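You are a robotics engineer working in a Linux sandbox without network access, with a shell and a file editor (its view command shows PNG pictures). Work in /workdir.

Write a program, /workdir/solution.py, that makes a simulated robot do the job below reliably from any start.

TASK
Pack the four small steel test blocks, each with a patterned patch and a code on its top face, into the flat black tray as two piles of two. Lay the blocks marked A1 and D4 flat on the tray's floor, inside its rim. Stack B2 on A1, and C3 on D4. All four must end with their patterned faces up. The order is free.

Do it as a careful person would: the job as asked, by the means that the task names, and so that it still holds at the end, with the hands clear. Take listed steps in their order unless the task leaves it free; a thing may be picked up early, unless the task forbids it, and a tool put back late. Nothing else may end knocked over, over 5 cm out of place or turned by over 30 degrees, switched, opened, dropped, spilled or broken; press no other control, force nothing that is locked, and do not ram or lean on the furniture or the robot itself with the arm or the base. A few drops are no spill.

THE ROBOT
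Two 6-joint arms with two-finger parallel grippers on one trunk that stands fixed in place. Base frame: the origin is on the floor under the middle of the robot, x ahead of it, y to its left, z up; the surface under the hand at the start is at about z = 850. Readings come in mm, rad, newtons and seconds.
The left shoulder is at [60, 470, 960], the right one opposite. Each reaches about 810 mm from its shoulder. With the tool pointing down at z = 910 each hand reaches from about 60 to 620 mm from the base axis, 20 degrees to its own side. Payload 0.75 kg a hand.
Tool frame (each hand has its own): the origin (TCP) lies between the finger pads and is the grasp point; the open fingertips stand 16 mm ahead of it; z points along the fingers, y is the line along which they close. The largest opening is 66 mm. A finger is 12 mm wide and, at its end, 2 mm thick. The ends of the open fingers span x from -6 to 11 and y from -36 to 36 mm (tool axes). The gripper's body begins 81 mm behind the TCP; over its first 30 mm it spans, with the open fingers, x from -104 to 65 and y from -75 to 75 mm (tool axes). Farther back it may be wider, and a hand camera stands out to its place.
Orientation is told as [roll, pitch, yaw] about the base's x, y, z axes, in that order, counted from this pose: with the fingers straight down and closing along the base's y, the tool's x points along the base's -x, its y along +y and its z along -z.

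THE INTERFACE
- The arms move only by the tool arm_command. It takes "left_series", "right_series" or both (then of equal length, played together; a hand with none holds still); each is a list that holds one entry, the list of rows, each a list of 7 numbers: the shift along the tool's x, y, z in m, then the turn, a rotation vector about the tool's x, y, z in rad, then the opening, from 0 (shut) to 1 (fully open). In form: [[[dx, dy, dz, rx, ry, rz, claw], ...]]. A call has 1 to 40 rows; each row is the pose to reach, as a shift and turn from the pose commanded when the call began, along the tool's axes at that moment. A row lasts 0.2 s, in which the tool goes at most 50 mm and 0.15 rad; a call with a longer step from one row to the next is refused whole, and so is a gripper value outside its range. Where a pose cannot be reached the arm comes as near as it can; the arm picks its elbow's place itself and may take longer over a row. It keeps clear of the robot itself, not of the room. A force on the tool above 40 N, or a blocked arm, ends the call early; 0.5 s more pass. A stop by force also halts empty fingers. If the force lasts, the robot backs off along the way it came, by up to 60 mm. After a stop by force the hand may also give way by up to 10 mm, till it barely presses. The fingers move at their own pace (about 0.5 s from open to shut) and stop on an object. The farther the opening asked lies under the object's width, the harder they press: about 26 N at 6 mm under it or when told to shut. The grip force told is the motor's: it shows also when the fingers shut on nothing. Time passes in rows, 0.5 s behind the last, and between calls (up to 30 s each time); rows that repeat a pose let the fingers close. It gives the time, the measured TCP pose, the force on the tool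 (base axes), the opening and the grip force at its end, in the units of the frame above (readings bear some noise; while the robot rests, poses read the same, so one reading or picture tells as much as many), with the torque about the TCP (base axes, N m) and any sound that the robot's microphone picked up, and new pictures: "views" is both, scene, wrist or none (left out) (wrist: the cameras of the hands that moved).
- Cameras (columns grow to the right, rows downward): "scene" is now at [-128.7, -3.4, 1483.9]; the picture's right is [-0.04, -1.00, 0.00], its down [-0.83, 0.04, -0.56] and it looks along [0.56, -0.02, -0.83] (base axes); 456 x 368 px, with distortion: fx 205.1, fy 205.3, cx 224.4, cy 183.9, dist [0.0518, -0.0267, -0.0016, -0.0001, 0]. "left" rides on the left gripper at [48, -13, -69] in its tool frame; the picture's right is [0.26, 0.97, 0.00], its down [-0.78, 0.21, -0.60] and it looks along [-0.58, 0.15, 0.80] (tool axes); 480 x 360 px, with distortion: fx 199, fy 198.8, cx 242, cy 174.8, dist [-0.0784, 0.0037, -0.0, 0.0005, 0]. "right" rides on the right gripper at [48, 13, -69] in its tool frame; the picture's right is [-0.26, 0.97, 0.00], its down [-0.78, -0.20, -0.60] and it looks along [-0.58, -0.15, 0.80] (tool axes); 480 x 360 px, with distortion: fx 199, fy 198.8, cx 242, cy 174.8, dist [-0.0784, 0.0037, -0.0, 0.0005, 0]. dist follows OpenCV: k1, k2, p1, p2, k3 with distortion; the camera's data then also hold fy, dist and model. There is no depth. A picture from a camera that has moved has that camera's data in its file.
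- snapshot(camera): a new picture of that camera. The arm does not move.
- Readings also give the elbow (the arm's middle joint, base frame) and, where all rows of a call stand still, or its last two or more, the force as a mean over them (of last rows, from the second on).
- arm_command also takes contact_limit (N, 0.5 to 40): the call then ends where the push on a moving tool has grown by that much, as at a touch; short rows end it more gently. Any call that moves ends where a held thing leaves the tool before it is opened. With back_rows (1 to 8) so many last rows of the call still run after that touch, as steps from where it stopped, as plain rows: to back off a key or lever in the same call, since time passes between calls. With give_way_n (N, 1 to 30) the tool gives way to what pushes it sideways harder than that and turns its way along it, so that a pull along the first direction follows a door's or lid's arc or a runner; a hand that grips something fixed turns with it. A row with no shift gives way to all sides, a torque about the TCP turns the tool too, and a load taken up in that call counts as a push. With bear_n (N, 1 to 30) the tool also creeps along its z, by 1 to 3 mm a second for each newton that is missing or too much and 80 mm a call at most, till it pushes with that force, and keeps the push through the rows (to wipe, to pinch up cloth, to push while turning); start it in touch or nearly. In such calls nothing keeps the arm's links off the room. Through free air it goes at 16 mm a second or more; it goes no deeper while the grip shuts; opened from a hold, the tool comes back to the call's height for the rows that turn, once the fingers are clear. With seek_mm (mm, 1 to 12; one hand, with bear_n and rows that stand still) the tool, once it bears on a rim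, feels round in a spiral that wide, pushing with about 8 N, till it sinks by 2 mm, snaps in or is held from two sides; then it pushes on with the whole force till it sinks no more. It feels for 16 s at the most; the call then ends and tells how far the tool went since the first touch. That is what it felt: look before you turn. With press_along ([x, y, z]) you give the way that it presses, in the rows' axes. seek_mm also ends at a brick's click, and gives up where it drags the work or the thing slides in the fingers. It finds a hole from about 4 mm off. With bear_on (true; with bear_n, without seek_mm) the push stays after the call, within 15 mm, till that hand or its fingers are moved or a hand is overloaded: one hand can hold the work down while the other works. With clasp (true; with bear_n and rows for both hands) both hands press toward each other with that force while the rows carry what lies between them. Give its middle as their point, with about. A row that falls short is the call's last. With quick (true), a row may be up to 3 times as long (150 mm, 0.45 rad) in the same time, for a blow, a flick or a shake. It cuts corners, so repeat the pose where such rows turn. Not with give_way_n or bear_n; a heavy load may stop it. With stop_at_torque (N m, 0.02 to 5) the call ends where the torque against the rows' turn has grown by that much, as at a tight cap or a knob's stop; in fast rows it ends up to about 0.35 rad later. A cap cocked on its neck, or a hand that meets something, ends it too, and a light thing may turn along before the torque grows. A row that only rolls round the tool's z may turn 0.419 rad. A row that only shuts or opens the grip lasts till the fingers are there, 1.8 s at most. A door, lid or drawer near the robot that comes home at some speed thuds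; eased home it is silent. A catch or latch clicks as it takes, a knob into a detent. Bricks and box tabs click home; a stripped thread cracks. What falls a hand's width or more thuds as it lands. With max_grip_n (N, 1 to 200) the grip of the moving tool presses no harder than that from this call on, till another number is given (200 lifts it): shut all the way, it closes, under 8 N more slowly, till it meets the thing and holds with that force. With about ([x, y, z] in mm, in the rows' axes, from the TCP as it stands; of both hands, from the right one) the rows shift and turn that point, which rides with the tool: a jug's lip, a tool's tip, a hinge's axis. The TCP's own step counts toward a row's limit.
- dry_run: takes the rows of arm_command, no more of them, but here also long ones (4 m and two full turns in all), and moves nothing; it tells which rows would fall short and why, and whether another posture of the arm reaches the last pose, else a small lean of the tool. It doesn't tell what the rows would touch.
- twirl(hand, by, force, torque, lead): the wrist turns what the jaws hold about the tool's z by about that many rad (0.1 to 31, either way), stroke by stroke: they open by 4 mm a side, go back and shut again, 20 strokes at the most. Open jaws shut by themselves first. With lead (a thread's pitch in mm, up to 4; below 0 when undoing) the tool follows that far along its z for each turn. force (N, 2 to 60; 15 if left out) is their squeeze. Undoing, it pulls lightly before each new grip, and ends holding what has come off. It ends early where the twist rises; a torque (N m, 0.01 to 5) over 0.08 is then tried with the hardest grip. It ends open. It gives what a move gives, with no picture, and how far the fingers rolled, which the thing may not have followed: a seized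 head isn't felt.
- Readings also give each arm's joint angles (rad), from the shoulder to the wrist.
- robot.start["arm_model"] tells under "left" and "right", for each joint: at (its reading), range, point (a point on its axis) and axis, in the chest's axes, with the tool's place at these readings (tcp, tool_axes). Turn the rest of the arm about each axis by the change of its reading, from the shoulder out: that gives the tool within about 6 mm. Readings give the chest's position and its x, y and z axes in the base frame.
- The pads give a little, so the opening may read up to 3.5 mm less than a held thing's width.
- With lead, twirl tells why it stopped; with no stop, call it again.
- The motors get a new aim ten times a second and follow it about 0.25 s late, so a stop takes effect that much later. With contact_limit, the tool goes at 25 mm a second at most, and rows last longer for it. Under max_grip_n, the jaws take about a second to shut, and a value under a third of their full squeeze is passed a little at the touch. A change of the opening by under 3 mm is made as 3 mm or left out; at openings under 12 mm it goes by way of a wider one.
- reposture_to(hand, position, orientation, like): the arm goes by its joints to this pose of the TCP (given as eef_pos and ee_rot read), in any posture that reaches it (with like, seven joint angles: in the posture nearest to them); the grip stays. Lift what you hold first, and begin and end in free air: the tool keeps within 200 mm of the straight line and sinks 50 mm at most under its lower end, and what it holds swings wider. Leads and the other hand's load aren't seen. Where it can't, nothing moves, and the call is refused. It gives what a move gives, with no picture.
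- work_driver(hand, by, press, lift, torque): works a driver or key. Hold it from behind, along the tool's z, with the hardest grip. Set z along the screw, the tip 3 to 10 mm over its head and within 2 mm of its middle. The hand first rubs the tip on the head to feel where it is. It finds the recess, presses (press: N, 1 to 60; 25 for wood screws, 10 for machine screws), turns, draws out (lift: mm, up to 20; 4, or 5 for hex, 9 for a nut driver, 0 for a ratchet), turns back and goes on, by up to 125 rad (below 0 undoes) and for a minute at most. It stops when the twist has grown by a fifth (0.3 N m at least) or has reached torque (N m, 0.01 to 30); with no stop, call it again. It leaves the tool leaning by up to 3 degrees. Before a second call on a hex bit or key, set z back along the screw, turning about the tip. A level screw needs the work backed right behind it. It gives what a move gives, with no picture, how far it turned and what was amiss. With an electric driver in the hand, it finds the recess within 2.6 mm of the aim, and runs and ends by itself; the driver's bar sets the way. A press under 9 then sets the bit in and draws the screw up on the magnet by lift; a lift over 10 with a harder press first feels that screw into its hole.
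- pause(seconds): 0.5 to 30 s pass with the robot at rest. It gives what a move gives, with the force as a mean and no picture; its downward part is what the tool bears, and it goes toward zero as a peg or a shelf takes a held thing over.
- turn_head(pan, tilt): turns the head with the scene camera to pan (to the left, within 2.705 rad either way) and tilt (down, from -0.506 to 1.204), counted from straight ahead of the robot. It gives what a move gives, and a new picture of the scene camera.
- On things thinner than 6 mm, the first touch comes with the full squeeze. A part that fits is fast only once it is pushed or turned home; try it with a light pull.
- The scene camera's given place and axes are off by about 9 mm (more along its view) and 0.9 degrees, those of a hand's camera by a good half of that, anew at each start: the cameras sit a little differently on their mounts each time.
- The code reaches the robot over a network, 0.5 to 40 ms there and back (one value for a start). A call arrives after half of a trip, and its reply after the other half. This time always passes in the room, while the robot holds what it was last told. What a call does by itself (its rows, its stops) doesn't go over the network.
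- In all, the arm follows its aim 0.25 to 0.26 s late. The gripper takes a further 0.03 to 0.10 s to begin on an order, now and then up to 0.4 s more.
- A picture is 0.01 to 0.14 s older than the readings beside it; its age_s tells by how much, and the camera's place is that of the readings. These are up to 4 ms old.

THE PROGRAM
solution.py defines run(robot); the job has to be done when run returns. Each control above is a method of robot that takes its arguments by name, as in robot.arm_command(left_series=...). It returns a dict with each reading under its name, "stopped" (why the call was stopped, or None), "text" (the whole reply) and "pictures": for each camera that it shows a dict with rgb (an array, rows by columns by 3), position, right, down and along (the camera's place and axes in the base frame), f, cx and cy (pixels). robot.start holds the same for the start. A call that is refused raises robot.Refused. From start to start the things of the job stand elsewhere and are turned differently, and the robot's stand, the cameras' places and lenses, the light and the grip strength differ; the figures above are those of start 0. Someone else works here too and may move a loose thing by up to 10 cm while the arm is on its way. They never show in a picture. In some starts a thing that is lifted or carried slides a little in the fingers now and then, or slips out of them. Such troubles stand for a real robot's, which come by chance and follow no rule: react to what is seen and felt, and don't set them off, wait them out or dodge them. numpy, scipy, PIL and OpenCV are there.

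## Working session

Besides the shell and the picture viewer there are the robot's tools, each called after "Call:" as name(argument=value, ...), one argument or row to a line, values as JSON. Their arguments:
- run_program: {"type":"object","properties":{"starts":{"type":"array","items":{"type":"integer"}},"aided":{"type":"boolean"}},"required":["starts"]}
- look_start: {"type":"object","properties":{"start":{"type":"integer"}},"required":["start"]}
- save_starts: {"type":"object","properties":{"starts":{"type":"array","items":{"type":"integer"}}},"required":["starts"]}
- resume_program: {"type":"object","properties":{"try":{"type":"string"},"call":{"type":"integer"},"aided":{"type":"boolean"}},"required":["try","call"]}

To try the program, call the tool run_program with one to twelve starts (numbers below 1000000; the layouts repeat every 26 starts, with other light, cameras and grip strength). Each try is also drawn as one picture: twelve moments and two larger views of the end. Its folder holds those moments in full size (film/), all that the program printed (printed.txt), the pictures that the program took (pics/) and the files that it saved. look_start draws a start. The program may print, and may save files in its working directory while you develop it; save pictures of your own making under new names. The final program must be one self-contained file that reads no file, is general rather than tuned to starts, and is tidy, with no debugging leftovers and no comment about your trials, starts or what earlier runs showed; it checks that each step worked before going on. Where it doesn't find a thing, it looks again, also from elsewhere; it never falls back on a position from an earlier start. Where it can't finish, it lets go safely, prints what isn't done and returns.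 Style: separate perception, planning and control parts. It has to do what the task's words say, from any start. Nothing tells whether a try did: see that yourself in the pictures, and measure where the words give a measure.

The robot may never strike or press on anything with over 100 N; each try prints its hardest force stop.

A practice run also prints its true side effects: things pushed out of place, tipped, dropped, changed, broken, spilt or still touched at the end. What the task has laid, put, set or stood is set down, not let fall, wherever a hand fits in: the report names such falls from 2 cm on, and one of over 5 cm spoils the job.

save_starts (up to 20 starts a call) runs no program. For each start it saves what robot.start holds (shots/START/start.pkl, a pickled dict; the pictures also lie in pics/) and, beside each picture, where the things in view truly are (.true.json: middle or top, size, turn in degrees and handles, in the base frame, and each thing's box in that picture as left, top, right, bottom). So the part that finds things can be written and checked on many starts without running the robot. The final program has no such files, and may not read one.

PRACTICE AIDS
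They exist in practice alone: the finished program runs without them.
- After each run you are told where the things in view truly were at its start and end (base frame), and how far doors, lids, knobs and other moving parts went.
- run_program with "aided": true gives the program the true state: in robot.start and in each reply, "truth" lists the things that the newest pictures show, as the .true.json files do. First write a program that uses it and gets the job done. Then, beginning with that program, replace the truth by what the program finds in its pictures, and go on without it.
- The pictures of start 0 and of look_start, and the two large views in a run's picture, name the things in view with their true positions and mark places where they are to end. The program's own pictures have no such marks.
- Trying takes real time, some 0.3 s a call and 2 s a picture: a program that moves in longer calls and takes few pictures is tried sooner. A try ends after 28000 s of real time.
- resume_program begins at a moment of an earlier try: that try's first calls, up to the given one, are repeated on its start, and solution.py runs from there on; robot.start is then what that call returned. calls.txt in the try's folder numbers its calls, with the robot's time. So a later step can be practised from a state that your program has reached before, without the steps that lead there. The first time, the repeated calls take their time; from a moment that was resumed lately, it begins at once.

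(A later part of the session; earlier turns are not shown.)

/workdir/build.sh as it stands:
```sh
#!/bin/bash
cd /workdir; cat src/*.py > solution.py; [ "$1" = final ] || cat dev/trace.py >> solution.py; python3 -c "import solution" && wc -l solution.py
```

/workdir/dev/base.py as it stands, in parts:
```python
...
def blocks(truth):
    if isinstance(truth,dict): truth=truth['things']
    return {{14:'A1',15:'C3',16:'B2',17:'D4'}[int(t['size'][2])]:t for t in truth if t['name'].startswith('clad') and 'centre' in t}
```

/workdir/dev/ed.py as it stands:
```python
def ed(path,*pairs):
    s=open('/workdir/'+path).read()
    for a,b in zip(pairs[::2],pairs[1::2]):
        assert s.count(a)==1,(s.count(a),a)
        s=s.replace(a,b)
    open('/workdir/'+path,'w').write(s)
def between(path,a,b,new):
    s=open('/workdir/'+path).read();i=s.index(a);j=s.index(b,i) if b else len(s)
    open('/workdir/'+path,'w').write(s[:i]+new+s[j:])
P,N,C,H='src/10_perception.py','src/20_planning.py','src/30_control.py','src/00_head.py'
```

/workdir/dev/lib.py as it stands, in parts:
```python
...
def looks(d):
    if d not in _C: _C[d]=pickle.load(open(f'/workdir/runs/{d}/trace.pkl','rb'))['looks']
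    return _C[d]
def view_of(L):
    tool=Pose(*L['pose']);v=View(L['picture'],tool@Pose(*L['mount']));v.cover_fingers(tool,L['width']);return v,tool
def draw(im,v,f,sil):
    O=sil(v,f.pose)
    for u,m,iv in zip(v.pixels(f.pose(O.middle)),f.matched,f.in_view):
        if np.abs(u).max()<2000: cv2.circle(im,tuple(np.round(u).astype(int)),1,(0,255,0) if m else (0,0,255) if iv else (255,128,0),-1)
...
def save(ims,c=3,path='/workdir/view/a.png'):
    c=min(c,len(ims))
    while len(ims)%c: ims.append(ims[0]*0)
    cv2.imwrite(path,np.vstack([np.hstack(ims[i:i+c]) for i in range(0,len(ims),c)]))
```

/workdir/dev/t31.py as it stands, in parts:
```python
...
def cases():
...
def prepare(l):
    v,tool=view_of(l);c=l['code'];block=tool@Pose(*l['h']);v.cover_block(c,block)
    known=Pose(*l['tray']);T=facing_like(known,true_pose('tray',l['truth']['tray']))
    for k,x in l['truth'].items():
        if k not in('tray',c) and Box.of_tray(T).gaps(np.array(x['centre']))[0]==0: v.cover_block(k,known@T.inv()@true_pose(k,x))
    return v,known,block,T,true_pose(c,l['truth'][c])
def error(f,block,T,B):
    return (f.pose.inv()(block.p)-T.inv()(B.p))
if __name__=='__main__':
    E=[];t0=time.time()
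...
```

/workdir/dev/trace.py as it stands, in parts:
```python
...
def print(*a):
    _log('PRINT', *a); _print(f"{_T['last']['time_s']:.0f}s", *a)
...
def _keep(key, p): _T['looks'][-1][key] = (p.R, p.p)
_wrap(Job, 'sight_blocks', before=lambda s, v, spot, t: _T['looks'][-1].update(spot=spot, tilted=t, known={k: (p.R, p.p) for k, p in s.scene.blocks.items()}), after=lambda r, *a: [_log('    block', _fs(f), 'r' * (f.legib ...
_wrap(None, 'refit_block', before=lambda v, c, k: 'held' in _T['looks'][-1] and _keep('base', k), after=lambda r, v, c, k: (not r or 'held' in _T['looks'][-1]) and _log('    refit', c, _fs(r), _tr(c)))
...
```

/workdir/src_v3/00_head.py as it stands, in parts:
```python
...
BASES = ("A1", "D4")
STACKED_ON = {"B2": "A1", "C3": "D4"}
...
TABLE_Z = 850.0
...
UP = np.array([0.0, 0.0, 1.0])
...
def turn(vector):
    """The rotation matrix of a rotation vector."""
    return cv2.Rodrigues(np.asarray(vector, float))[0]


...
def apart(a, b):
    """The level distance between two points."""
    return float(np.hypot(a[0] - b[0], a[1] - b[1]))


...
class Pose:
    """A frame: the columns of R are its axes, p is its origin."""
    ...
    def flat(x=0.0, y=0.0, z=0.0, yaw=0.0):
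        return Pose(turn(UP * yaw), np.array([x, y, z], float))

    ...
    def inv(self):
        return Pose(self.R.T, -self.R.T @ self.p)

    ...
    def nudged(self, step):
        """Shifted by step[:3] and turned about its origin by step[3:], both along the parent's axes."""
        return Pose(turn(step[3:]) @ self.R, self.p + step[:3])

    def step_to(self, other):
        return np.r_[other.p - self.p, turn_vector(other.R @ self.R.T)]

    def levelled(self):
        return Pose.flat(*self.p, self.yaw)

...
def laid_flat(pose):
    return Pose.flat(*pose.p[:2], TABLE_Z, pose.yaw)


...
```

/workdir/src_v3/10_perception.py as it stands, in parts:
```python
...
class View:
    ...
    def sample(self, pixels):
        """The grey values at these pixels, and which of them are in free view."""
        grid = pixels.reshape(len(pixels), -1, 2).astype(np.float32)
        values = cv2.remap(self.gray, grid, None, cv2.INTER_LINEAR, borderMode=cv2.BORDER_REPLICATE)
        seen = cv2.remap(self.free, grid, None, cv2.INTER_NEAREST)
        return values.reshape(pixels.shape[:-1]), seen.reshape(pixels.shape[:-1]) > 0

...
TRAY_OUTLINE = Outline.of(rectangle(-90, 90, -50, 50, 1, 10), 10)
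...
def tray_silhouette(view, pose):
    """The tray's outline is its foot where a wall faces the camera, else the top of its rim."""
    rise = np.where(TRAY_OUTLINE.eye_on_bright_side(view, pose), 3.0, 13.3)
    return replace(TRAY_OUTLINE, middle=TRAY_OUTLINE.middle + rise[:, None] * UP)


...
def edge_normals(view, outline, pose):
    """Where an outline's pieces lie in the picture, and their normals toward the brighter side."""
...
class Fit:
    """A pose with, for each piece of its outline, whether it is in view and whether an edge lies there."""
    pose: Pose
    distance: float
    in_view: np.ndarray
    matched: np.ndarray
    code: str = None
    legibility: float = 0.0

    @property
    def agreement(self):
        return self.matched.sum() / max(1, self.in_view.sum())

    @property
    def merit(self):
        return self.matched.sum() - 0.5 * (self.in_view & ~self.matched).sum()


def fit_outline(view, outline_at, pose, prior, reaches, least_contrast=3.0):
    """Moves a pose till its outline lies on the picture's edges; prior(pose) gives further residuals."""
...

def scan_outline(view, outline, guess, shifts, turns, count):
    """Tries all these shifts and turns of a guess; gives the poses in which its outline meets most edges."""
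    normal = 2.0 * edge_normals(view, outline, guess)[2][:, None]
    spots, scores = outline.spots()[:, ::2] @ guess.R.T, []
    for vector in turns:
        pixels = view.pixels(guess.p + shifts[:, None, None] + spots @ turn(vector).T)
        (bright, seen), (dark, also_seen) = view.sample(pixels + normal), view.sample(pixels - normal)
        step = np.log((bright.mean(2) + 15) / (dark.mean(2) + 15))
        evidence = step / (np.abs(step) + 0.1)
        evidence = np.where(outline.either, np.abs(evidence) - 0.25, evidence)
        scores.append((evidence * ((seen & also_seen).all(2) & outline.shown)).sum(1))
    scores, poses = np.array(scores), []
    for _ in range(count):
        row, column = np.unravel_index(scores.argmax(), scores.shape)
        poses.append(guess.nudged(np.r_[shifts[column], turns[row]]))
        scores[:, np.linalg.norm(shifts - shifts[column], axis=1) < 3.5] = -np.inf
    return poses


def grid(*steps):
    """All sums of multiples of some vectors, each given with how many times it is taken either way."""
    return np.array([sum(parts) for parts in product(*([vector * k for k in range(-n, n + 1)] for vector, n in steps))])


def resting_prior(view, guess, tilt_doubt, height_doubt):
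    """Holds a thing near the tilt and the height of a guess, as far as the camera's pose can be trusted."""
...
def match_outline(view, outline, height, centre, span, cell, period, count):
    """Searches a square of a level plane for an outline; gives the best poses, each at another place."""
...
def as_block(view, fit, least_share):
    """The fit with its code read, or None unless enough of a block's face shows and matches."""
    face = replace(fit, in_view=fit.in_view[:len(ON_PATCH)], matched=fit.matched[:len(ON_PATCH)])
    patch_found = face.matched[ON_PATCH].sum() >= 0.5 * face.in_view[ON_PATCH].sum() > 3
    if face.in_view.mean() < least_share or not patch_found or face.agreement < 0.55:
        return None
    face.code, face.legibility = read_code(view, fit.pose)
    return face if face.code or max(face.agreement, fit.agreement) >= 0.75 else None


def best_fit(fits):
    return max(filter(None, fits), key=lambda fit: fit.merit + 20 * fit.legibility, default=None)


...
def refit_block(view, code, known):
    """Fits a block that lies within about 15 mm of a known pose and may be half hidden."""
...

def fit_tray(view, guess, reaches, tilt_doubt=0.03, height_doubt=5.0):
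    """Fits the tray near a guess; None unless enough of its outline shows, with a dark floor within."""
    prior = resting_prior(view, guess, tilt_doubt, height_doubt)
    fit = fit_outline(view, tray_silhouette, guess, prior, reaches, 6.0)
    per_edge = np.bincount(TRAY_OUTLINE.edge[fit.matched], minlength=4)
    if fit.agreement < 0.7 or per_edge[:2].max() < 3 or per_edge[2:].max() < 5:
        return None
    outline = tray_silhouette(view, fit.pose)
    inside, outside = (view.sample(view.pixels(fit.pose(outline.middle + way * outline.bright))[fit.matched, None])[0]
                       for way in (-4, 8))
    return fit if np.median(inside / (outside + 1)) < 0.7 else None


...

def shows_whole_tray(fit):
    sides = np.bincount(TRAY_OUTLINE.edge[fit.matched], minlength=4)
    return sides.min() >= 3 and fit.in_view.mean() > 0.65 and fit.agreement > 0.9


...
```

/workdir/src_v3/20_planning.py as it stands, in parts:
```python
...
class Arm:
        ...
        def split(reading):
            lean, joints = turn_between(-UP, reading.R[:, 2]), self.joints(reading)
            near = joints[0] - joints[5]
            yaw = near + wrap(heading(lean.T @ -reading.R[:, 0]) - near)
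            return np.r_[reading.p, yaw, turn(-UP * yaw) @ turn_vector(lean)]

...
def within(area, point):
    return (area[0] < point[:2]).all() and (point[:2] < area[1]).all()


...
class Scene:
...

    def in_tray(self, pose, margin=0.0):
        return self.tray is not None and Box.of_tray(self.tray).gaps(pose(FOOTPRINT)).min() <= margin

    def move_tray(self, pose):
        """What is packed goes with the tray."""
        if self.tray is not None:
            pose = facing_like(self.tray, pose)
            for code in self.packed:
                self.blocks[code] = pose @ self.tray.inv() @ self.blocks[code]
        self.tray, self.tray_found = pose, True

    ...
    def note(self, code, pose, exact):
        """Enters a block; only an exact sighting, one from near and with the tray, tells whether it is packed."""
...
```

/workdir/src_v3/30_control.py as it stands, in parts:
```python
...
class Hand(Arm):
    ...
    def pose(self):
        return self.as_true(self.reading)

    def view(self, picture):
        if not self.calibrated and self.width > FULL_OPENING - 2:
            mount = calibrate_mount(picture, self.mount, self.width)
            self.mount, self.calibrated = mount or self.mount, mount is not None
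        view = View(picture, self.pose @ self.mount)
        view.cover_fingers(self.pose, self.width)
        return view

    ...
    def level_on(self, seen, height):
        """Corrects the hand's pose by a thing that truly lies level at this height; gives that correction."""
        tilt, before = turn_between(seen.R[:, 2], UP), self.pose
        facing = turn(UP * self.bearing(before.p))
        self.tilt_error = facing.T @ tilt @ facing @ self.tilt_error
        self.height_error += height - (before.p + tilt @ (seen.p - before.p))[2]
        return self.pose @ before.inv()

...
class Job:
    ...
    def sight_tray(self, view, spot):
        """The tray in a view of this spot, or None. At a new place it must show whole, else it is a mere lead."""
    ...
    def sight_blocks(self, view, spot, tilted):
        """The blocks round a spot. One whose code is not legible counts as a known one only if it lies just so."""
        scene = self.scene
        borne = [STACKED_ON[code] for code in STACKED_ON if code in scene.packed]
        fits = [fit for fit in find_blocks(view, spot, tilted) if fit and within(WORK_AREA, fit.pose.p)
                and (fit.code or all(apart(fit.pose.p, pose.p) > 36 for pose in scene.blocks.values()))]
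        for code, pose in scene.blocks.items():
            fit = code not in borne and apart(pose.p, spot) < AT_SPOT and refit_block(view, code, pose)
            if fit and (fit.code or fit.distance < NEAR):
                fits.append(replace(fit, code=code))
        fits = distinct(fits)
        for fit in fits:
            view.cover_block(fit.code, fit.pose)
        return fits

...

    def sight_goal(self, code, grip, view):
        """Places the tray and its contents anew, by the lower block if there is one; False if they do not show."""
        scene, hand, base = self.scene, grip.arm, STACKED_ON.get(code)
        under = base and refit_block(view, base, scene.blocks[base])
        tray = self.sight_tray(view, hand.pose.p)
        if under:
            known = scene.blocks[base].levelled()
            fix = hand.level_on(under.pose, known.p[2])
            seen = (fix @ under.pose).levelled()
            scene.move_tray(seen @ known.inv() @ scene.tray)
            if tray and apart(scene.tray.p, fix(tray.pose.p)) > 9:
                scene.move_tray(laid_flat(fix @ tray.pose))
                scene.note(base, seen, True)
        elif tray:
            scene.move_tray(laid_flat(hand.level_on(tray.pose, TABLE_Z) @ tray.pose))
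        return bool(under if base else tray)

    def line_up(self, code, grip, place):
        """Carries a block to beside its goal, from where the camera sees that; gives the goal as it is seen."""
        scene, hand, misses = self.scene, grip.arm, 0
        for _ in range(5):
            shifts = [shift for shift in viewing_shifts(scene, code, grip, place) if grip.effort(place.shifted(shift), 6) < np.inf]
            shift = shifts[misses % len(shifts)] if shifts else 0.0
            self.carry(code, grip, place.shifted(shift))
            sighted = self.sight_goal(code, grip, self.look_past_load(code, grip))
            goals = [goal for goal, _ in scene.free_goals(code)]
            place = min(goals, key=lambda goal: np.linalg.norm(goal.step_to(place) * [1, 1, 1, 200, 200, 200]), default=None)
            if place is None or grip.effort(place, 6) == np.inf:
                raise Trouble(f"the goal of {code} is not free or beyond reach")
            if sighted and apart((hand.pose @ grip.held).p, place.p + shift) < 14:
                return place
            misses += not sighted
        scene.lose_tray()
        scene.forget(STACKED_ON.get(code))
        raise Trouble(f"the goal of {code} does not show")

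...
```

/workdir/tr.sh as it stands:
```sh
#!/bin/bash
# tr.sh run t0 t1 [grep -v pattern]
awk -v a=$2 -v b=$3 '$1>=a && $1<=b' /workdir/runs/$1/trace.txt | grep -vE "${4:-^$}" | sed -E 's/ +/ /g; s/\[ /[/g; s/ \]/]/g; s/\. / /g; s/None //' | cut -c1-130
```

View /workdir/view/a.png

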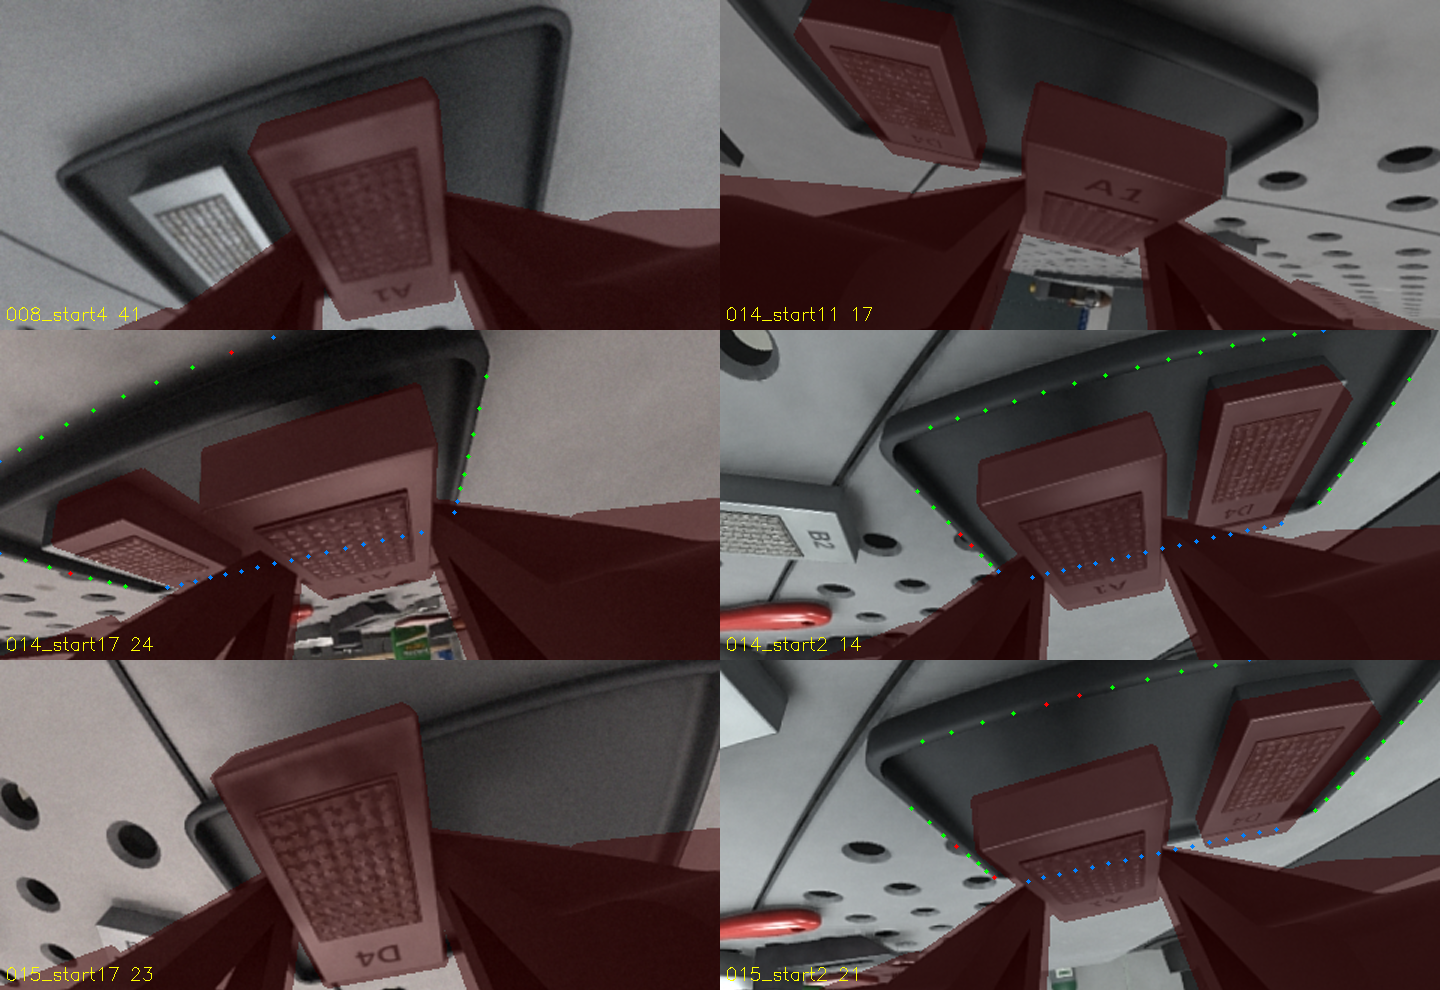

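```bash
cd /workdir/dev && cat > t33.py <<'E'
from t31 import *
import copy
def steep(view,p):
    v=copy.copy(view);T=np.percentile(view.gray,85);v.gray=(T*(view.gray/T)**p).astype(np.float32);return v
def evid(view,outline,guess,shifts,vector,off=2.0):
    normal = off * edge_normals(view, outline, guess)[2][:, None]
    spots=outline.spots()[:, ::2] @ guess.R.T
    pixels = view.pixels(guess.p + shifts[:, None, None] + spots @ turn(vector).T)
    (bright, seen), (dark, also_seen) = view.sample(pixels + normal), view.sample(pixels - normal)
    return ((bright.mean(2)-dark.mean(2))*(seen&also_seen).all(2)).sum(1)
def refit2(view,known,p,off,keep,fitp):
    sv=steep(view,p)
    shifts = grid((2 * known.R[:, 0], 10), (2 * known.R[:, 1], 10), (5 * UP, 2));turns=grid((0.03 * UP, 3))
    O=tray_silhouette(view,known)
    scores=np.array([evid(sv,O,known,shifts,t,off) for t in turns]);gs=[]
    for _ in range(3):
        row, column = np.unravel_index(scores.argmax(), scores.shape)
        gs.append(known.nudged(np.r_[shifts[column], turns[row]]))
        scores[:, np.linalg.norm(shifts - shifts[column], axis=1) < 3.5] = -np.inf
    fv=steep(view,fitp)
    fits=[fit_tray(fv,g,(8,5,3,2,2)) for g in [known]*keep+gs]
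    fits=[f for f in fits if f and apart(f.pose.p,known.p)<30]
    return max(fits,key=lambda f:evid(sv,tray_silhouette(view,f.pose),f.pose,np.zeros((1,3)),np.zeros(3),off)[0],default=None)
if __name__=='__main__':
  C=[(l,prepare(l)) for l in cases()];C=[(l,x) for l,x in C if apart(x[4].p,x[3].p)<110 and l['code'] in BASES]
  for a in sys.argv[1:]:
    args=eval(a);E=[];o=''
    for l,(v,known,block,T,B) in C:
        f=refit2(v,known,*args);e=error(f,block,T,B) if f else np.full(3,np.nan);E.append(e)
        if not np.abs(e).max()<4.5: o+=f"   {l['run']} {l['n']} {e}\n"
    E=np.array(E);print(a,len(E),'none',np.isnan(E[:,0]).sum(),'rms',np.sqrt(np.nanmean(E**2,0)),'mean',np.nanmean(E,0),'max',np.nanmax(np.abs(E),0));print(o,flush=True)
E
(python3 t33.py 1,2,1,1 2,2,1,1 > /tmp/a.txt & python3 t33.py 2,2,1,2 3,2,1,2 > /tmp/b.txt; wait); cat /tmp/a.txt /tmp/b.txt
```

```text
1,2,1,1 45 none 7 rms [11.8  2.5  4. ] mean [-1.5 -0.2  0.3] max [69.3  9.5 16.6]
   008_start4 41 [nan nan nan]
   008_start4 53 [-69.3  -0.6  -7.2]
   008_start4 63 [nan nan nan]
   008_start4 64 [nan nan nan]
   014_start11 17 [nan nan nan]
   014_start17 24 [nan nan nan]
   014_start2 14 [ 0.6 -7.8 -1. ]
   015_start11 14 [-8.6 -0.5 13.2]
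   015_start11 15 [-16.1   4.5  16.6]
   015_start17 23 [nan nan nan]
   015_start17 24 [nan nan nan]
   015_start17 25 [ 8.1 -0.7  6.5]
   015_start2 21 [ 0.5 -9.5 -0.8]

2,2,1,1 45 none 9 rms [7.7 2.8 5.2] mean [ 1.4 -0.1  1.1] max [24.5  9.5 16.6]
   008_start4 18 [24.5  4.5 12.3]
   008_start4 41 [nan nan nan]
   008_start4 53 [nan nan nan]
   008_start4 63 [nan nan nan]
   008_start4 64 [nan nan nan]
   013_start1 61 [15.9 -0.  12. ]
   014_start11 17 [nan nan nan]
   014_start17 24 [nan nan nan]
   014_start2 14 [ 0.6 -7.8 -1. ]
   014_start4 18 [22.4  3.6 12. ]
   015_start11 14 [-8.6 -0.5 13.2]
   015_start11 15 [-16.1   4.5  16.6]
   015_start17 23 [nan nan nan]
   015_start17 24 [nan nan nan]
   015_start17 25 [nan nan nan]
   015_start17 33 [ 0.2 -6.2 -1.3]
   015_start19 19 [-19.9   0.5  -3.2]
   015_start2 21 [ 0.5 -9.5 -0.8]

2,2,1,2 45 none 9 rms [6.9 2.9 4.9] mean [ 0.6 -0.3  0.6] max [24.5  9.3 17.9]
   008_start4 18 [24.5  4.1 12.1]
   008_start4 41 [nan nan nan]
   008_start4 53 [nan nan nan]
   008_start4 63 [nan nan nan]
   008_start4 64 [nan nan nan]
   013_start1 61 [15.8 -0.4 11.7]
   014_start11 17 [nan nan nan]
   014_start17 19 [nan nan nan]
   014_start17 24 [nan nan nan]
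   014_start2 14 [ 0.6 -7.5 -1.2]
   015_start11 14 [-8.7 -0.4 13.1]
   015_start11 15 [-18.3   4.4  17.9]
   015_start17 23 [nan nan nan]
   015_start17 24 [nan nan nan]
   015_start17 25 [ 0.2 -5.8 -1.8]
   015_start17 33 [ 0.5 -6.4 -2. ]
   015_start19 19 [-20.3   0.6  -3.2]
   015_start2 21 [ 0.4 -9.3 -1. ]

3,2,1,2 45 none 8 rms [6.  3.9 5. ] mean [-0.5 -1.   1. ] max [20.3 10.6 13.1]
   008_start0 12 [  0.1 -10.6  -1.8]
   008_start4 41 [nan nan nan]
   008_start4 53 [nan nan nan]
   008_start4 54 [ 1.1 -7.9 -4. ]
   008_start4 63 [nan nan nan]
   008_start4 64 [nan nan nan]
   008_start9 7 [-7.7 -0.3  6.4]
   013_start1 53 [10.9  3.5 12.2]
   013_start1 61 [15.8 -0.4 11.7]
   014_start11 10 [-10.    1.8  10.3]
   014_start11 11 [-12.6   1.5  10.2]
   014_start11 17 [nan nan nan]
   014_start17 19 [nan nan nan]
   014_start17 24 [ 0.1 -9.3 -1.7]
   014_start2 14 [ 0.6 -7.5 -1.2]
   015_start11 13 [-11.2  -0.4  11.5]
   015_start11 14 [-8.7 -0.4 13.1]
   015_start17 23 [nan nan nan]
   015_start17 24 [nan nan nan]
   015_start17 25 [ 0.2 -5.8 -1.8]
   015_start17 33 [ 0.5 -6.4 -1.9]
   015_start19 19 [-20.3   0.6  -3.2]
   015_start2 21 [ 0.4 -9.3 -1. ]
```

```bash
cd /workdir/dev && cat > t33.py <<'E'
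from t31 import *
import copy
def steep(view,p):
    v=copy.copy(view);T=np.percentile(view.gray,85);v.gray=(T*(view.gray/T)**p).astype(np.float32);return v
def evid(view,outline,guess,shifts,vector,off,knee):
    normal = off * edge_normals(view, outline, guess)[2][:, None]
    spots=outline.spots()[:, ::2] @ guess.R.T
    pixels = view.pixels(guess.p + shifts[:, None, None] + spots @ turn(vector).T)
    (bright, seen), (dark, also_seen) = view.sample(pixels + normal), view.sample(pixels - normal)
    step = np.log((bright.mean(2) + 15) / (dark.mean(2) + 15))
    return (step / (np.abs(step) + knee)*(seen&also_seen).all(2)).sum(1)
def fit_tray2(view, guess, reaches, prior):
    fit = fit_outline(view, tray_silhouette, guess, prior, reaches, 6.0)
    per_edge = np.bincount(TRAY_OUTLINE.edge[fit.matched], minlength=4)
    if fit.agreement < 0.7 or per_edge[:2].max() < 3 or per_edge[2:].max() < 4:
        return None
    outline = tray_silhouette(view, fit.pose)
    inside,near, outside = (view.sample(view.pixels(fit.pose(outline.middle + way * outline.bright))[:, None])[0][:,0]
                       for way in (-4,2, 8))
    m=fit.matched
    fit.score=(np.minimum(1,near/np.percentile(outside[m],75))**3*m).sum()-.5*(fit.in_view&~m).sum()
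    return fit if np.median((inside / (outside + 1))[m]) < 0.7 else None
def refit2(view,known,off,knee,n,reaches):
    shifts = grid((2 * known.R[:, 0], 10), (2 * known.R[:, 1], 10), (6 * UP, 1));turns=grid((0.03 * UP, 3))
    O=tray_silhouette(view,known)
    scores=np.array([evid(view,O,known,shifts,t,off,knee) for t in turns]);gs=[]
    for _ in range(n):
        row, column = np.unravel_index(scores.argmax(), scores.shape)
        gs.append(known.nudged(np.r_[shifts[column], turns[row]]))
        scores[:, np.linalg.norm(shifts - shifts[column], axis=1) < 3.5] = -np.inf
    prior=resting_prior(view,known,0.03,5.0)
    fits=[fit_tray2(view,g,reaches,prior) for g in [known]+gs]
    fits=[f for f in fits if f and apart(f.pose.p,known.p)<30]
    return max(fits,key=lambda f:f.score,default=None)
if __name__=='__main__':
  C=[(l,prepare(l)) for l in cases()];C=[(l,x) for l,x in C if apart(x[4].p,x[3].p)<110 and l['code'] in BASES and not(l['run']=='008_start4' and l['n'] in(41,53,63,64))]
  for a in sys.argv[1:]:
    args=eval(a);E=[];o=''
    for l,(v,known,block,T,B) in C:
        f=refit2(v,known,*args);e=error(f,block,T,B) if f else np.full(3,np.nan);E.append(e)
        if not np.abs(e).max()<4.5: o+=f"   {l['run']} {l['n']} {e}\n"
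    E=np.array(E);print(a,len(E),'none',np.isnan(E[:,0]).sum(),'rms',np.sqrt(np.nanmean(E**2,0)),'mean',np.nanmean(E,0),'max',np.nanmax(np.abs(E),0));print(o,flush=True)
E
(python3 t33.py "2,.1,3,(8,5,3,2,2)" "4,.1,3,(8,5,3,2,2)" "4,.6,3,(8,5,3,2,2)" > /tmp/a.txt & python3 t33.py "4,.6,5,(12,8,5,3,2,2)" "6,.6,5,(12,8,5,3,2,2)" "4,.3,8,(12,8,5,3,2,2)" > /tmp/b.txt; wait); cat /tmp/a.txt /tmp/b.txt
```

```text
2,.1,3,(8,5,3,2,2) 41 none 2 rms [1.3 2.5 1.5] mean [ 0.8 -0.1 -0.6] max [3.6 7.8 2.9]
   014_start11 17 [ 0.7 -7.  -1.7]
   014_start17 24 [ 0.2 -6.9 -1.5]
   014_start2 14 [ 0.6 -7.8 -1. ]
   015_start17 23 [nan nan nan]
   015_start17 24 [nan nan nan]

4,.1,3,(8,5,3,2,2) 41 none 2 rms [1.7 2.3 1.9] mean [ 0.6 -0.4 -0.4] max [6.8 7.8 7.9]
   014_start11 17 [-0.2 -6.6 -1.4]
   014_start17 24 [-0.3 -6.8 -1. ]
   014_start2 14 [ 0.6 -7.8 -1. ]
   015_start11 15 [-6.8 -0.2  7.9]
   015_start17 23 [nan nan nan]
   015_start17 24 [nan nan nan]

4,.6,3,(8,5,3,2,2) 41 none 1 rms [1.4 2.5 1.4] mean [ 0.8 -0.5 -0.6] max [3.6 8.2 2.9]
   014_start11 17 [ 0.7 -7.  -1.7]
   014_start17 24 [-1.5 -8.2  0.4]
   014_start2 14 [ 0.6 -7.8 -1. ]
   015_start17 24 [nan nan nan]

4,.6,5,(12,8,5,3,2,2) 41 none 2 rms [1.4 2.5 1.4] mean [ 0.8 -0.3 -0.6] max [3.6 8.4 2.9]
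   014_start17 24 [-1.  -8.4 -0.2]
   014_start2 14 [ 0.6 -7.8 -1. ]
   015_start17 23 [nan nan nan]
   015_start17 24 [nan nan nan]
   015_start17 33 [ 0.2 -6.3 -1.3]

6,.6,5,(12,8,5,3,2,2) 41 none 3 rms [1.5 2.4 1.4] mean [ 0.9 -0.3 -0.6] max [4.7 7.8 3. ]
   014_start17 24 [-0.5 -6.8 -0.8]
   014_start2 14 [ 0.6 -7.8 -1. ]
   015_start11 15 [4.7 3.4 0.7]
   015_start17 23 [nan nan nan]
   015_start17 24 [nan nan nan]
   015_start17 25 [nan nan nan]
   015_start17 33 [ 0.2 -6.3 -1.3]

4,.3,8,(12,8,5,3,2,2) 41 none 2 rms [1.4 2.4 1.5] mean [ 0.9 -0.3 -0.7] max [3.6 7.8 4.6]
   014_start1 12 [ 2.3 -0.8 -4.6]
   014_start17 24 [-0.5 -6.8 -0.8]
   014_start2 14 [ 0.6 -7.8 -1. ]
   015_start17 23 [nan nan nan]
   015_start17 24 [nan nan nan]
   015_start17 33 [ 0.2 -6.3 -1.3]
```

```bash
cd /workdir/dev && cat > t34.py <<'E'
from t33 import *
want=[a.split(':') for a in sys.argv[1:]];ims=[]
for l in cases():
    if [l['run'],str(l['n'])] not in want: continue
    v,known,block,T,B=prepare(l);f=refit2(v,known,4,.6,3,(8,5,3,2,2))
    im=cv2.cvtColor(l['picture']['rgb'],cv2.COLOR_RGB2BGR).copy()
    im=cv2.resize(im,None,fx=1.5,fy=1.5,interpolation=cv2.INTER_CUBIC)
    if f:
        O=tray_silhouette(v,f.pose)
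        for u,m,iv in zip(1.5*v.pixels(f.pose(O.middle)),f.matched,f.in_view):
            if np.abs(u).max()<2000: cv2.circle(im,tuple(np.round(u).astype(int)),2,(0,255,0) if m else (0,0,255) if iv else (255,128,0),-1)
        e=error(f,block,T,B);g=f.pose@Pose.flat(*e);print(l['run'],l['n'],e,'known off',g.inv()(known.p),np.degrees(g.step_to(known)[3:]))
        for z,col in((0,(0,255,255)),(14,(255,0,255))):
          for u in 1.5*v.pixels(g(TRAY_OUTLINE.middle+UP*z)):
            if np.abs(u).max()<2000: cv2.circle(im,tuple(np.round(u).astype(int)),1,col,-1)
    cv2.putText(im,f"{l['run']} {l['n']}",(5,320),0,0.6,(0,255,255),1);ims.append(im[:330])
save(ims,2)
E
python3 t34.py 014_start17:24 014_start2:14 015_start2:21 014_start11:17 015_start17:33 015_start17:23
```

```text
014_start11 17 [ 0.7 -7.  -1.7] known off [-2.6  0.3  2.7] [ 0.1 -0.2  1.5]
014_start17 24 [-1.5 -8.2  0.4] known off [ 4.5 -0.8 -2. ] [ 0.9 -0.1  0.8]
014_start2 14 [ 0.6 -7.8 -1. ] known off [-4.2  5.8  2.6] [0.3 0.2 2.3]
015_start17 23 [ 1.2 -1.   0.6] known off [-5.9 -0.3 -1.7] [ 0.4 -0.5 -0.1]
015_start17 33 [ 0.8 -4.3 -2. ] known off [-1.4 -1.3  1.7] [ 0.4 -1.1  0.7]
015_start2 21 [ 0.4  1.1 -0.7] known off [-4.4  6.6  2.8] [-0.2 -0.1  2.9]
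```

View /workdir/view/a.png

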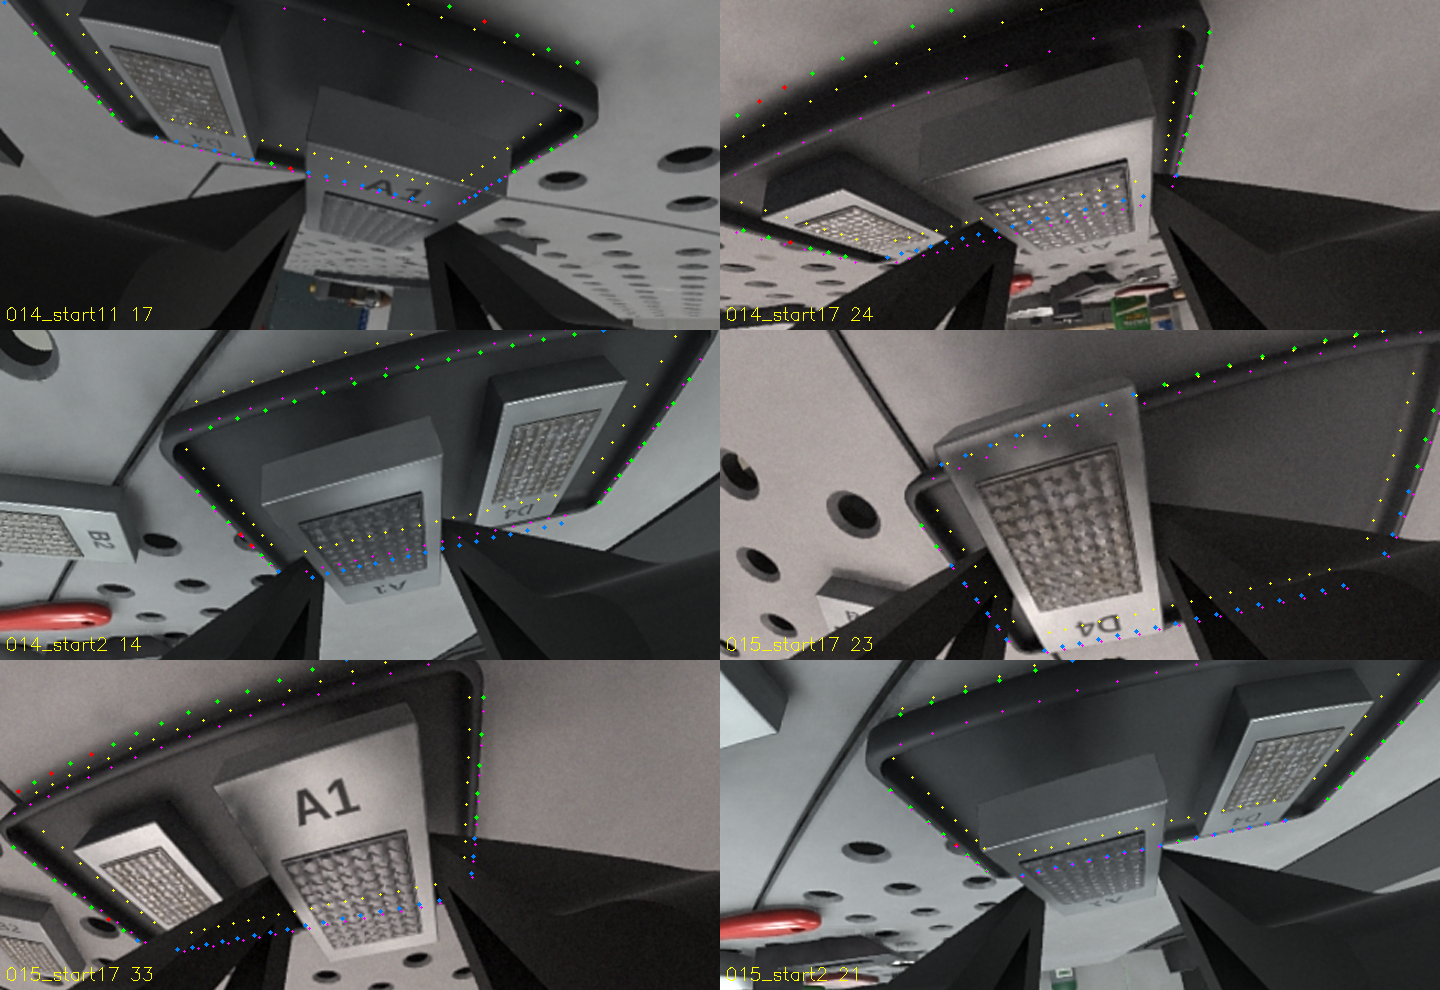

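```bash
cd /workdir && PYTHONPATH=dev python3 - <<'E'
from ed import *
ed(P,'''def scan_outline(view, outline, guess, shifts, turns, count):
    """Tries all these shifts and turns of a guess; gives the poses in which its outline meets most edges."""
    normal = 2.0 * edge_normals''','''def scan_outline(view, outline, guess, shifts, turns, count, width=2.0, contrast=0.1):
    """Tries these shifts and turns of a guess; gives the poses that meet most edges of about this width and contrast."""
    normal = width * edge_normals''',
'evidence = step / (np.abs(step) + 0.1)','evidence = step / (np.abs(step) + contrast)',
'    legibility: float = 0.0','    clarity: float = 0.0',
'face.code, face.legibility = read_code','face.code, face.clarity = read_code',
'20 * fit.legibility','20 * fit.clarity')
between(P,'def fit_tray(','def shows_whole_tray','''def fit_tray(view, guess, prior, reaches):
    """Fits the tray near a guess; None unless enough of its outline shows, with a dark floor within.

    Its glossy rim has edges of its own: a fit is the clearer, the brighter the table lies right beside it.
    """
    fit = fit_outline(view, tray_silhouette, guess, prior, reaches, 6.0)
    per_edge = np.bincount(TRAY_OUTLINE.edge[fit.matched], minlength=4)
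    if fit.agreement < 0.7 or per_edge[:2].max() < 3 or per_edge[2:].max() < 4:
        return None
    outline = tray_silhouette(view, fit.pose)
    inside, beside, outside = (
        view.sample(view.pixels(fit.pose(outline.middle + way * outline.bright))[fit.matched, None])[0] + 1 for way in (-4, 2, 8))
    fit.clarity = np.mean(np.minimum(1, beside / np.percentile(outside, 75)) ** 3)
    return fit if np.median(inside / outside) < 0.7 else None


def refit_tray(view, known):
    """Fits the tray within about 20 mm of a known pose."""
    shifts = grid((2 * known.R[:, 0], 10), (2 * known.R[:, 1], 10), (6 * UP, 1))
    guesses = scan_outline(view, tray_silhouette(view, known), known, shifts, grid((0.03 * UP, 3)), 3, 4.0, 0.6)
    prior = resting_prior(view, known, 0.03, 5.0)
    fits = (fit_tray(view, guess, prior, (8, 5, 3, 2, 2)) for guess in [known] + guesses)
    return best_fit(fit for fit in fits if fit and apart(fit.pose.p, known.p) < 30)


def find_tray(view, centre, span):
    guesses = map(laid_flat, match_outline(view, TRAY_OUTLINE, TABLE_Z + 10, centre, span, 4.0, np.pi, 4))
    fits = (fit_tray(view, guess, resting_prior(view, guess, 0.05, 10.0), (12, 8, 5, 3, 2, 2)) for guess in guesses)
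    return best_fit(fit for fit in fits if fit and fit.in_view.mean() > 0.4 and fit.agreement > 0.8)


''')
ed(N,'''    def in_tray(self''','''    def covered(self):
        return {base for code, base in STACKED_ON.items() if code in self.packed}

    def in_tray(self''')
ed(C,'''        borne = [STACKED_ON[code] for code in STACKED_ON if code in scene.packed]
''','','code not in borne and','code not in scene.covered() and')
between(C,'    def sight_goal','    def line_up','''    def sight_goal(self, code, grip, view):
        """Places the tray and its contents anew, by a packed block if one shows; False if the goal does not show."""
        scene, hand = self.scene, grip.arm
        mark = STACKED_ON.get(code) or min(scene.packed - scene.covered(), default=None)
        block = mark and refit_block(view, mark, scene.blocks[mark])
        tray = self.sight_tray(view, hand.pose.p)
        if block:
            known = scene.blocks[mark].levelled()
            fix = hand.level_on(block.pose, known.p[2])
            seen = (fix @ block.pose).levelled()
            scene.move_tray(seen @ known.inv() @ scene.tray)
            if tray and apart(scene.tray.p, fix(tray.pose.p)) > 12:
                scene.move_tray(laid_flat(fix @ tray.pose))
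                scene.note(mark, seen, True)
        elif tray:
            scene.move_tray(laid_flat(hand.level_on(tray.pose, TABLE_Z) @ tray.pose))
        return bool(block or (tray and code in BASES))

''')
E
sed -i 's/f.legibility/f.clarity/' dev/trace.py; ./build.sh; cd dev; python3 t31.py
```

```text
1686 solution.py
008_start0 8 D4 lean 0 [ 3.6 -1.3 -0.3] [ 4  6  0 12] 1.0
008_start4 10 D4 lean 0 [ 0.9  4.3 -0.7] [ 4  3  0 16] 1.0
008_start4 41 A1 lean 10 [-63.5   1.    2.4] [ 4  0  0 10] 0.74
008_start4 53 A1 lean 10 [nan nan nan] None None
008_start4 63 A1 lean 10 [nan nan nan] None None
008_start4 64 A1 lean 12 [nan nan nan] None None
014_start11 17 A1 lean 45 [ 0.7 -7.  -1.7] [6 4 1 4] 0.88
014_start17 24 A1 lean 40 [-1.5 -8.2  0.4] [5 7 0 6] 0.86
014_start2 14 A1 lean 30 [ 0.6 -7.8 -1. ] [ 8  5 13  0] 0.93
014_start4 10 D4 lean 0 [ 1.1  3.8 -0.2] [ 4  4  0 14] 1.0
015_start17 24 D4 lean 6 [nan nan nan] None None
45 none 4 rms [10.   2.6  1.4] mean [-0.7 -0.2 -0.5] max [63.5  8.2  2.9] 17s
```

```bash
cd /workdir && ./tr.sh 015_start19 40 77 "crept|level"; ./tr.sh 015_start17 0 68 "crept|level|move" | cut -c1-100
```

```text
 41.0 move r [593.1 -63.1 882.4] err [-0.1 0.9 0.8] [0.1 0 0.2] span 565 F 23 Fz 2
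 41.7 move r [593.1 -63.1 872.4] err [0.5 0.5 0.2] [0.1 0 -0.1] span 564 F 7 Fz 5
 43.1 taken [593.2 -63.1 871.6] 39.7 23.5 ([594.0, -59.0, 858.0], -152.0, 0)
 43.1 DRAG B2 skew 0 [596.4 -61.3 864.5] y28.5 t0.0 to [549.5 -137.3 864.5] y28.6 t0.0
 45.2 move r [546.2 -139.2 872.4] err [-0.4 2.1 -0.9] [0.2 -0.2 0.4] span 481 F 22 Fz -6
 45.2 letgo at [545.8 -137.1 871.5]
 47.9 move r [527.7 -147.3 900.1] err [-0.8 0.1 -1.2] [0.1 0.2 0.] span 465 F 19 Fz -6
 48.8 move r [504.7 -159.8 935.] err [-0.2 -0.6 -0.1] [0.2 -0.2 -0.2] span 448 F 17 Fz -5
 51.4 move r [523.7 -154.9 1011.2] err [-1.9 -0.4 -0.4] [0 0.4 0.3] span 574 F 26 Fz -8
 52.1 look 11 r [522 -155.2 1011.3] 
 52.1 block [545.4 -134.2 864.] y29.8 t0.2 view 1.00 agr 1.00 r 
 52.1 block A1 [412.5 47.9 855.1] y12.4 t3.5 view 0.81 agr 0.85 r ([419.0, 39.0, 857.0], -168.0, 0)
 55.9 move r [532.9 -142.8 952.7] err [2.1 0.8 4.9] [0.5 -0.8 -0.3] span 574 F 5 Fz 5
 56.6 look 12 r [535.5 -141.8 956.4] 
 56.6 block B2 [546.3 -134.6 864.1] y29.7 t0.7 view 1.00 agr 1.00 r ([546.0, -134.0, 858.0], -151.0, 0)
 56.6 TAKE C3 right lean 45 [724.9 -215 863.5] y41.9 t0.0
 64.7 move r [666 -251.6 966.1] err [-0.4 0.3 -0.8] [-0.2 0.5 0.2] span 529 F 6 Fz 6
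 65.4 look 13 r [666 -251.1 964.2] 
 65.4 block C3 [724.3 -212.5 863.5] y42.2 t1.6 view 1.00 agr 0.92 r ([723.0, -214.0, 857.0], -139.0, 0)
 67.7 move r [702.9 -229.2 923.7] err [-2.2 0.7 -3.2] [0 0.8 -0.] span 559 F 24 Fz 0
 68.4 look 14 r [701.2 -228.2 920.3] 
 68.4 refit C3 ([631.0, -212.0, 857.0], -141.0, 0)
 68.4 PRINT C3 is not where it was seen
 70.3 move r [680.6 -241.5 945.3] err [0.7 0.1 -2.1] [0.2 -0.1 -0.2] span 541 F 26 Fz -2
 71.0 move r [681.3 -241.4 943.2] err [-0.7 0.1 -0.7] [-0.1 0.1 -0.1] span 541 F 26 Fz -2
 72.5 move r [654.9 -242 992.9] err [0.2 0 -2.1] [0.3 0.2 -0.1] span 574 F 28 Fz -6
 73.2 look 15 r [655.1 -242.1 991.] 
 75.8 move r [607.1 -235.7 1003.9] err [0.3 -0.3 -1.] [-0.4 0.1 -0.2] span 574 F 16 Fz -3
 76.5 look 16 r [606.9 -236.1 1003.2] 
 76.5 block C3 [632.3 -214.9 862.8] y40.2 t0.4 view 1.00 agr 1.00 r ([631.0, -212.0, 857.0], -141.0, 0)
 76.5 TAKE D4 right lean 0 [468.7 -347.6 865.5] y28.9 t0.0
 0.0 look 1 l [376.4 649 1031.5] 
 0.0 look 2 r [314.4 -275.9 1086.3] 
 0.0 block D4 [424.6 -236.9 856.8] y38.3 t2.4 view 1.00 agr 1.00 r ([427.0, -242.0, 858.0], -142.0, 
 0.0 block [565.3 -313.7 855.7] y175.9 t2.1 view 1.00 agr 0.96 r 
 6.4 look 3 r [556.2 -310.8 952.1] 
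 6.4 block C3 [570.2 -314.3 859.6] y175.3 t1.4 view 1.00 agr 1.00 r ([571.0, -316.0, 857.0], -4.0, 0
 10.0 look 4 r [467.4 -139.6 1037.9] 
 10.0 block [609.9 -54 863.1] y164.3 t1.1 view 1.00 agr 1.00 r 
 10.0 block C3 [565.6 -319.4 863.7] y175.4 t2.1 view 1.00 agr 0.98 r ([571.0, -316.0, 857.0], -4.0, 
 13.1 look 5 r [577.8 -80 941.8] 
 13.1 block B2 [612.4 -54 866.3] y164.0 t1.4 view 1.00 agr 1.00 r ([612.0, -52.0, 858.0], -15.0, 0)
 16.2 look 6 r [549.8 -160.4 1026.] 
 16.2 block B2 [614 -53.1 863.9] y164.4 t0.4 view 0.90 agr 1.00 r ([612.0, -52.0, 858.0], -15.0, 0)
 19.7 look 7 r [350.2 -132.4 1045.] 
 19.7 block D4 [426.2 -244.8 864.5] y37.9 t0.6 view 1.00 agr 1.00 r ([427.0, -242.0, 858.0], -142.0,
 22.9 look 8 r [408.2 -92.9 1048.8] 
 26.2 look 9 r [616.4 -179.9 1014.5] 
 29.7 look 10 r [480.3 -358.1 1039.5] 
 29.7 block C3 [573.5 -316.8 859.2] y175.4 t1.0 view 1.00 agr 1.00 r ([571.0, -316.0, 857.0], -4.0, 
 29.7 block D4 [428.2 -241.2 865.6] y37.7 t1.5 view 0.77 agr 0.95 r ([427.0, -242.0, 858.0], -142.0,
 33.2 look 11 r [577.4 -366.8 1037.4] 
 33.2 block C3 [571.6 -316.3 862.1] y175.8 t3.9 view 1.00 agr 1.00 r ([571.0, -316.0, 857.0], -4.0, 
 37.4 look 12 r [349.5 -361.5 1041.5] 
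 41.7 look 13 r [631.2 -373.3 1026.3] 
 49.2 look 14 l [460.1 117.6 1033.4] 
 49.2 block A1 [429.2 103.2 857.8] y26.6 t2.9 view 0.90 agr 0.98 r ([427.0, 96.0, 857.0], -150.0, 0)
 57.2 look 15 r [393.5 -85.7 1048.2] 
 65.2 look 16 l [541.1 139.1 1022.9] 
```

```bash
cd /workdir/dev && grep -E "tray" ../runs/015_start17/trace.txt | head -3 | cut -c1-120; cat > t35.py <<'E'
from lib import *
L=looks(sys.argv[1]);ims=[]
for n in map(int,sys.argv[2:]):
    l=L[n-1];v,tool=view_of(l);im=cv2.cvtColor(l['picture']['rgb'],cv2.COLOR_RGB2BGR).copy()
    gs=list(map(laid_flat, match_outline(v, TRAY_OUTLINE, TABLE_Z + 10, l['spot'], 300, 4.0, np.pi, 4)))
    for g in gs:
        f=fit_outline(v, tray_silhouette, g, resting_prior(v, g, 0.05, 10.0), (12, 8, 5, 3, 2, 2), 6.0)
        ok=fit_tray(v,g,resting_prior(v, g, 0.05, 10.0), (12, 8, 5, 3, 2, 2))
        if f.agreement>.55:
            print(n,g.p,f.pose.p,round(np.degrees(f.pose.yaw)),f'{f.in_view.mean():.2f} {f.agreement:.2f}',np.bincount(TRAY_OUTLINE.edge[f.matched], minlength=4),bool(ok));draw(im,v,f,tray_silhouette)
    cv2.putText(im,str(n),(5,20),0,0.7,(0,255,255),2);ims.append(im)
save(ims)
E
python3 t35.py 015_start17 2 4 7 8 15 16
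```

```text
  68.4     tray None [438.7 -93.6 855.8] y129.0 t1.9 view 0.88 agr 0.95 ([448.0, -79.0, 857.0], 133.0, 0)
 107.1     tray None [442.9 -86.7 856.5] y131.7 t0.4 view 0.40 agr 1.00 ([448.0, -79.0, 857.0], 133.0, 0)
 110.5     tray None [455.9 -77.2 846.2] y131.5 t0.5 view 0.31 agr 1.00 ([448.0, -79.0, 857.0], 133.0, 0)
4 [438.7 -85.3 850. ] [440.6 -82.3 858. ] 131 0.81 0.79 [ 6  7  8 10] True
4 [517.2  -6.8 850. ] [500.7 -10.2 870.5] 132 0.73 0.66 [ 4  0  4 15] False
4 [699.4 131.  850. ] [702.3 158.6 826.8] 3 0.90 0.70 [ 2  4 10 14] False
7 [437.7 -92.3 850. ] [447.8 -81.1 851.9] 132 0.88 0.95 [ 2  8 14 16] True
7 [531.7  -7.2 850. ] [493.6  -8.9 869.8] 131 1.00 0.58 [ 5  2  7 14] False
8 [438.9 -84.4 850. ] [444.9 -83.8 854.7] 133 1.00 0.79 [ 6  5 12 15] True
8 [525.5 -10.4 850. ] [498.5  -5.7 869.3] 132 0.88 0.62 [ 5  2  5 14] False
8 [673.8 134.9 850. ] [695.4 154.7 830.6] 3 1.00 0.65 [ 2  5  9 15] False
15 [429.2 -70.1 850. ] [438.3 -72.1 851.8] 133 1.00 0.85 [ 6  7 13 15] True
15 [516.7   1.4 850. ] [488.9   6.2 871. ] 131 0.92 0.59 [ 4  2  6 14] False
15 [614.6  82.6 850. ] [634.5 102.4 853.3] 89 1.00 0.56 [5 7 7 8] False
16 [665.8  76.9 850. ] [678.8  65.2 841.3] -1 1.00 0.56 [ 2  7  4 14] False
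```

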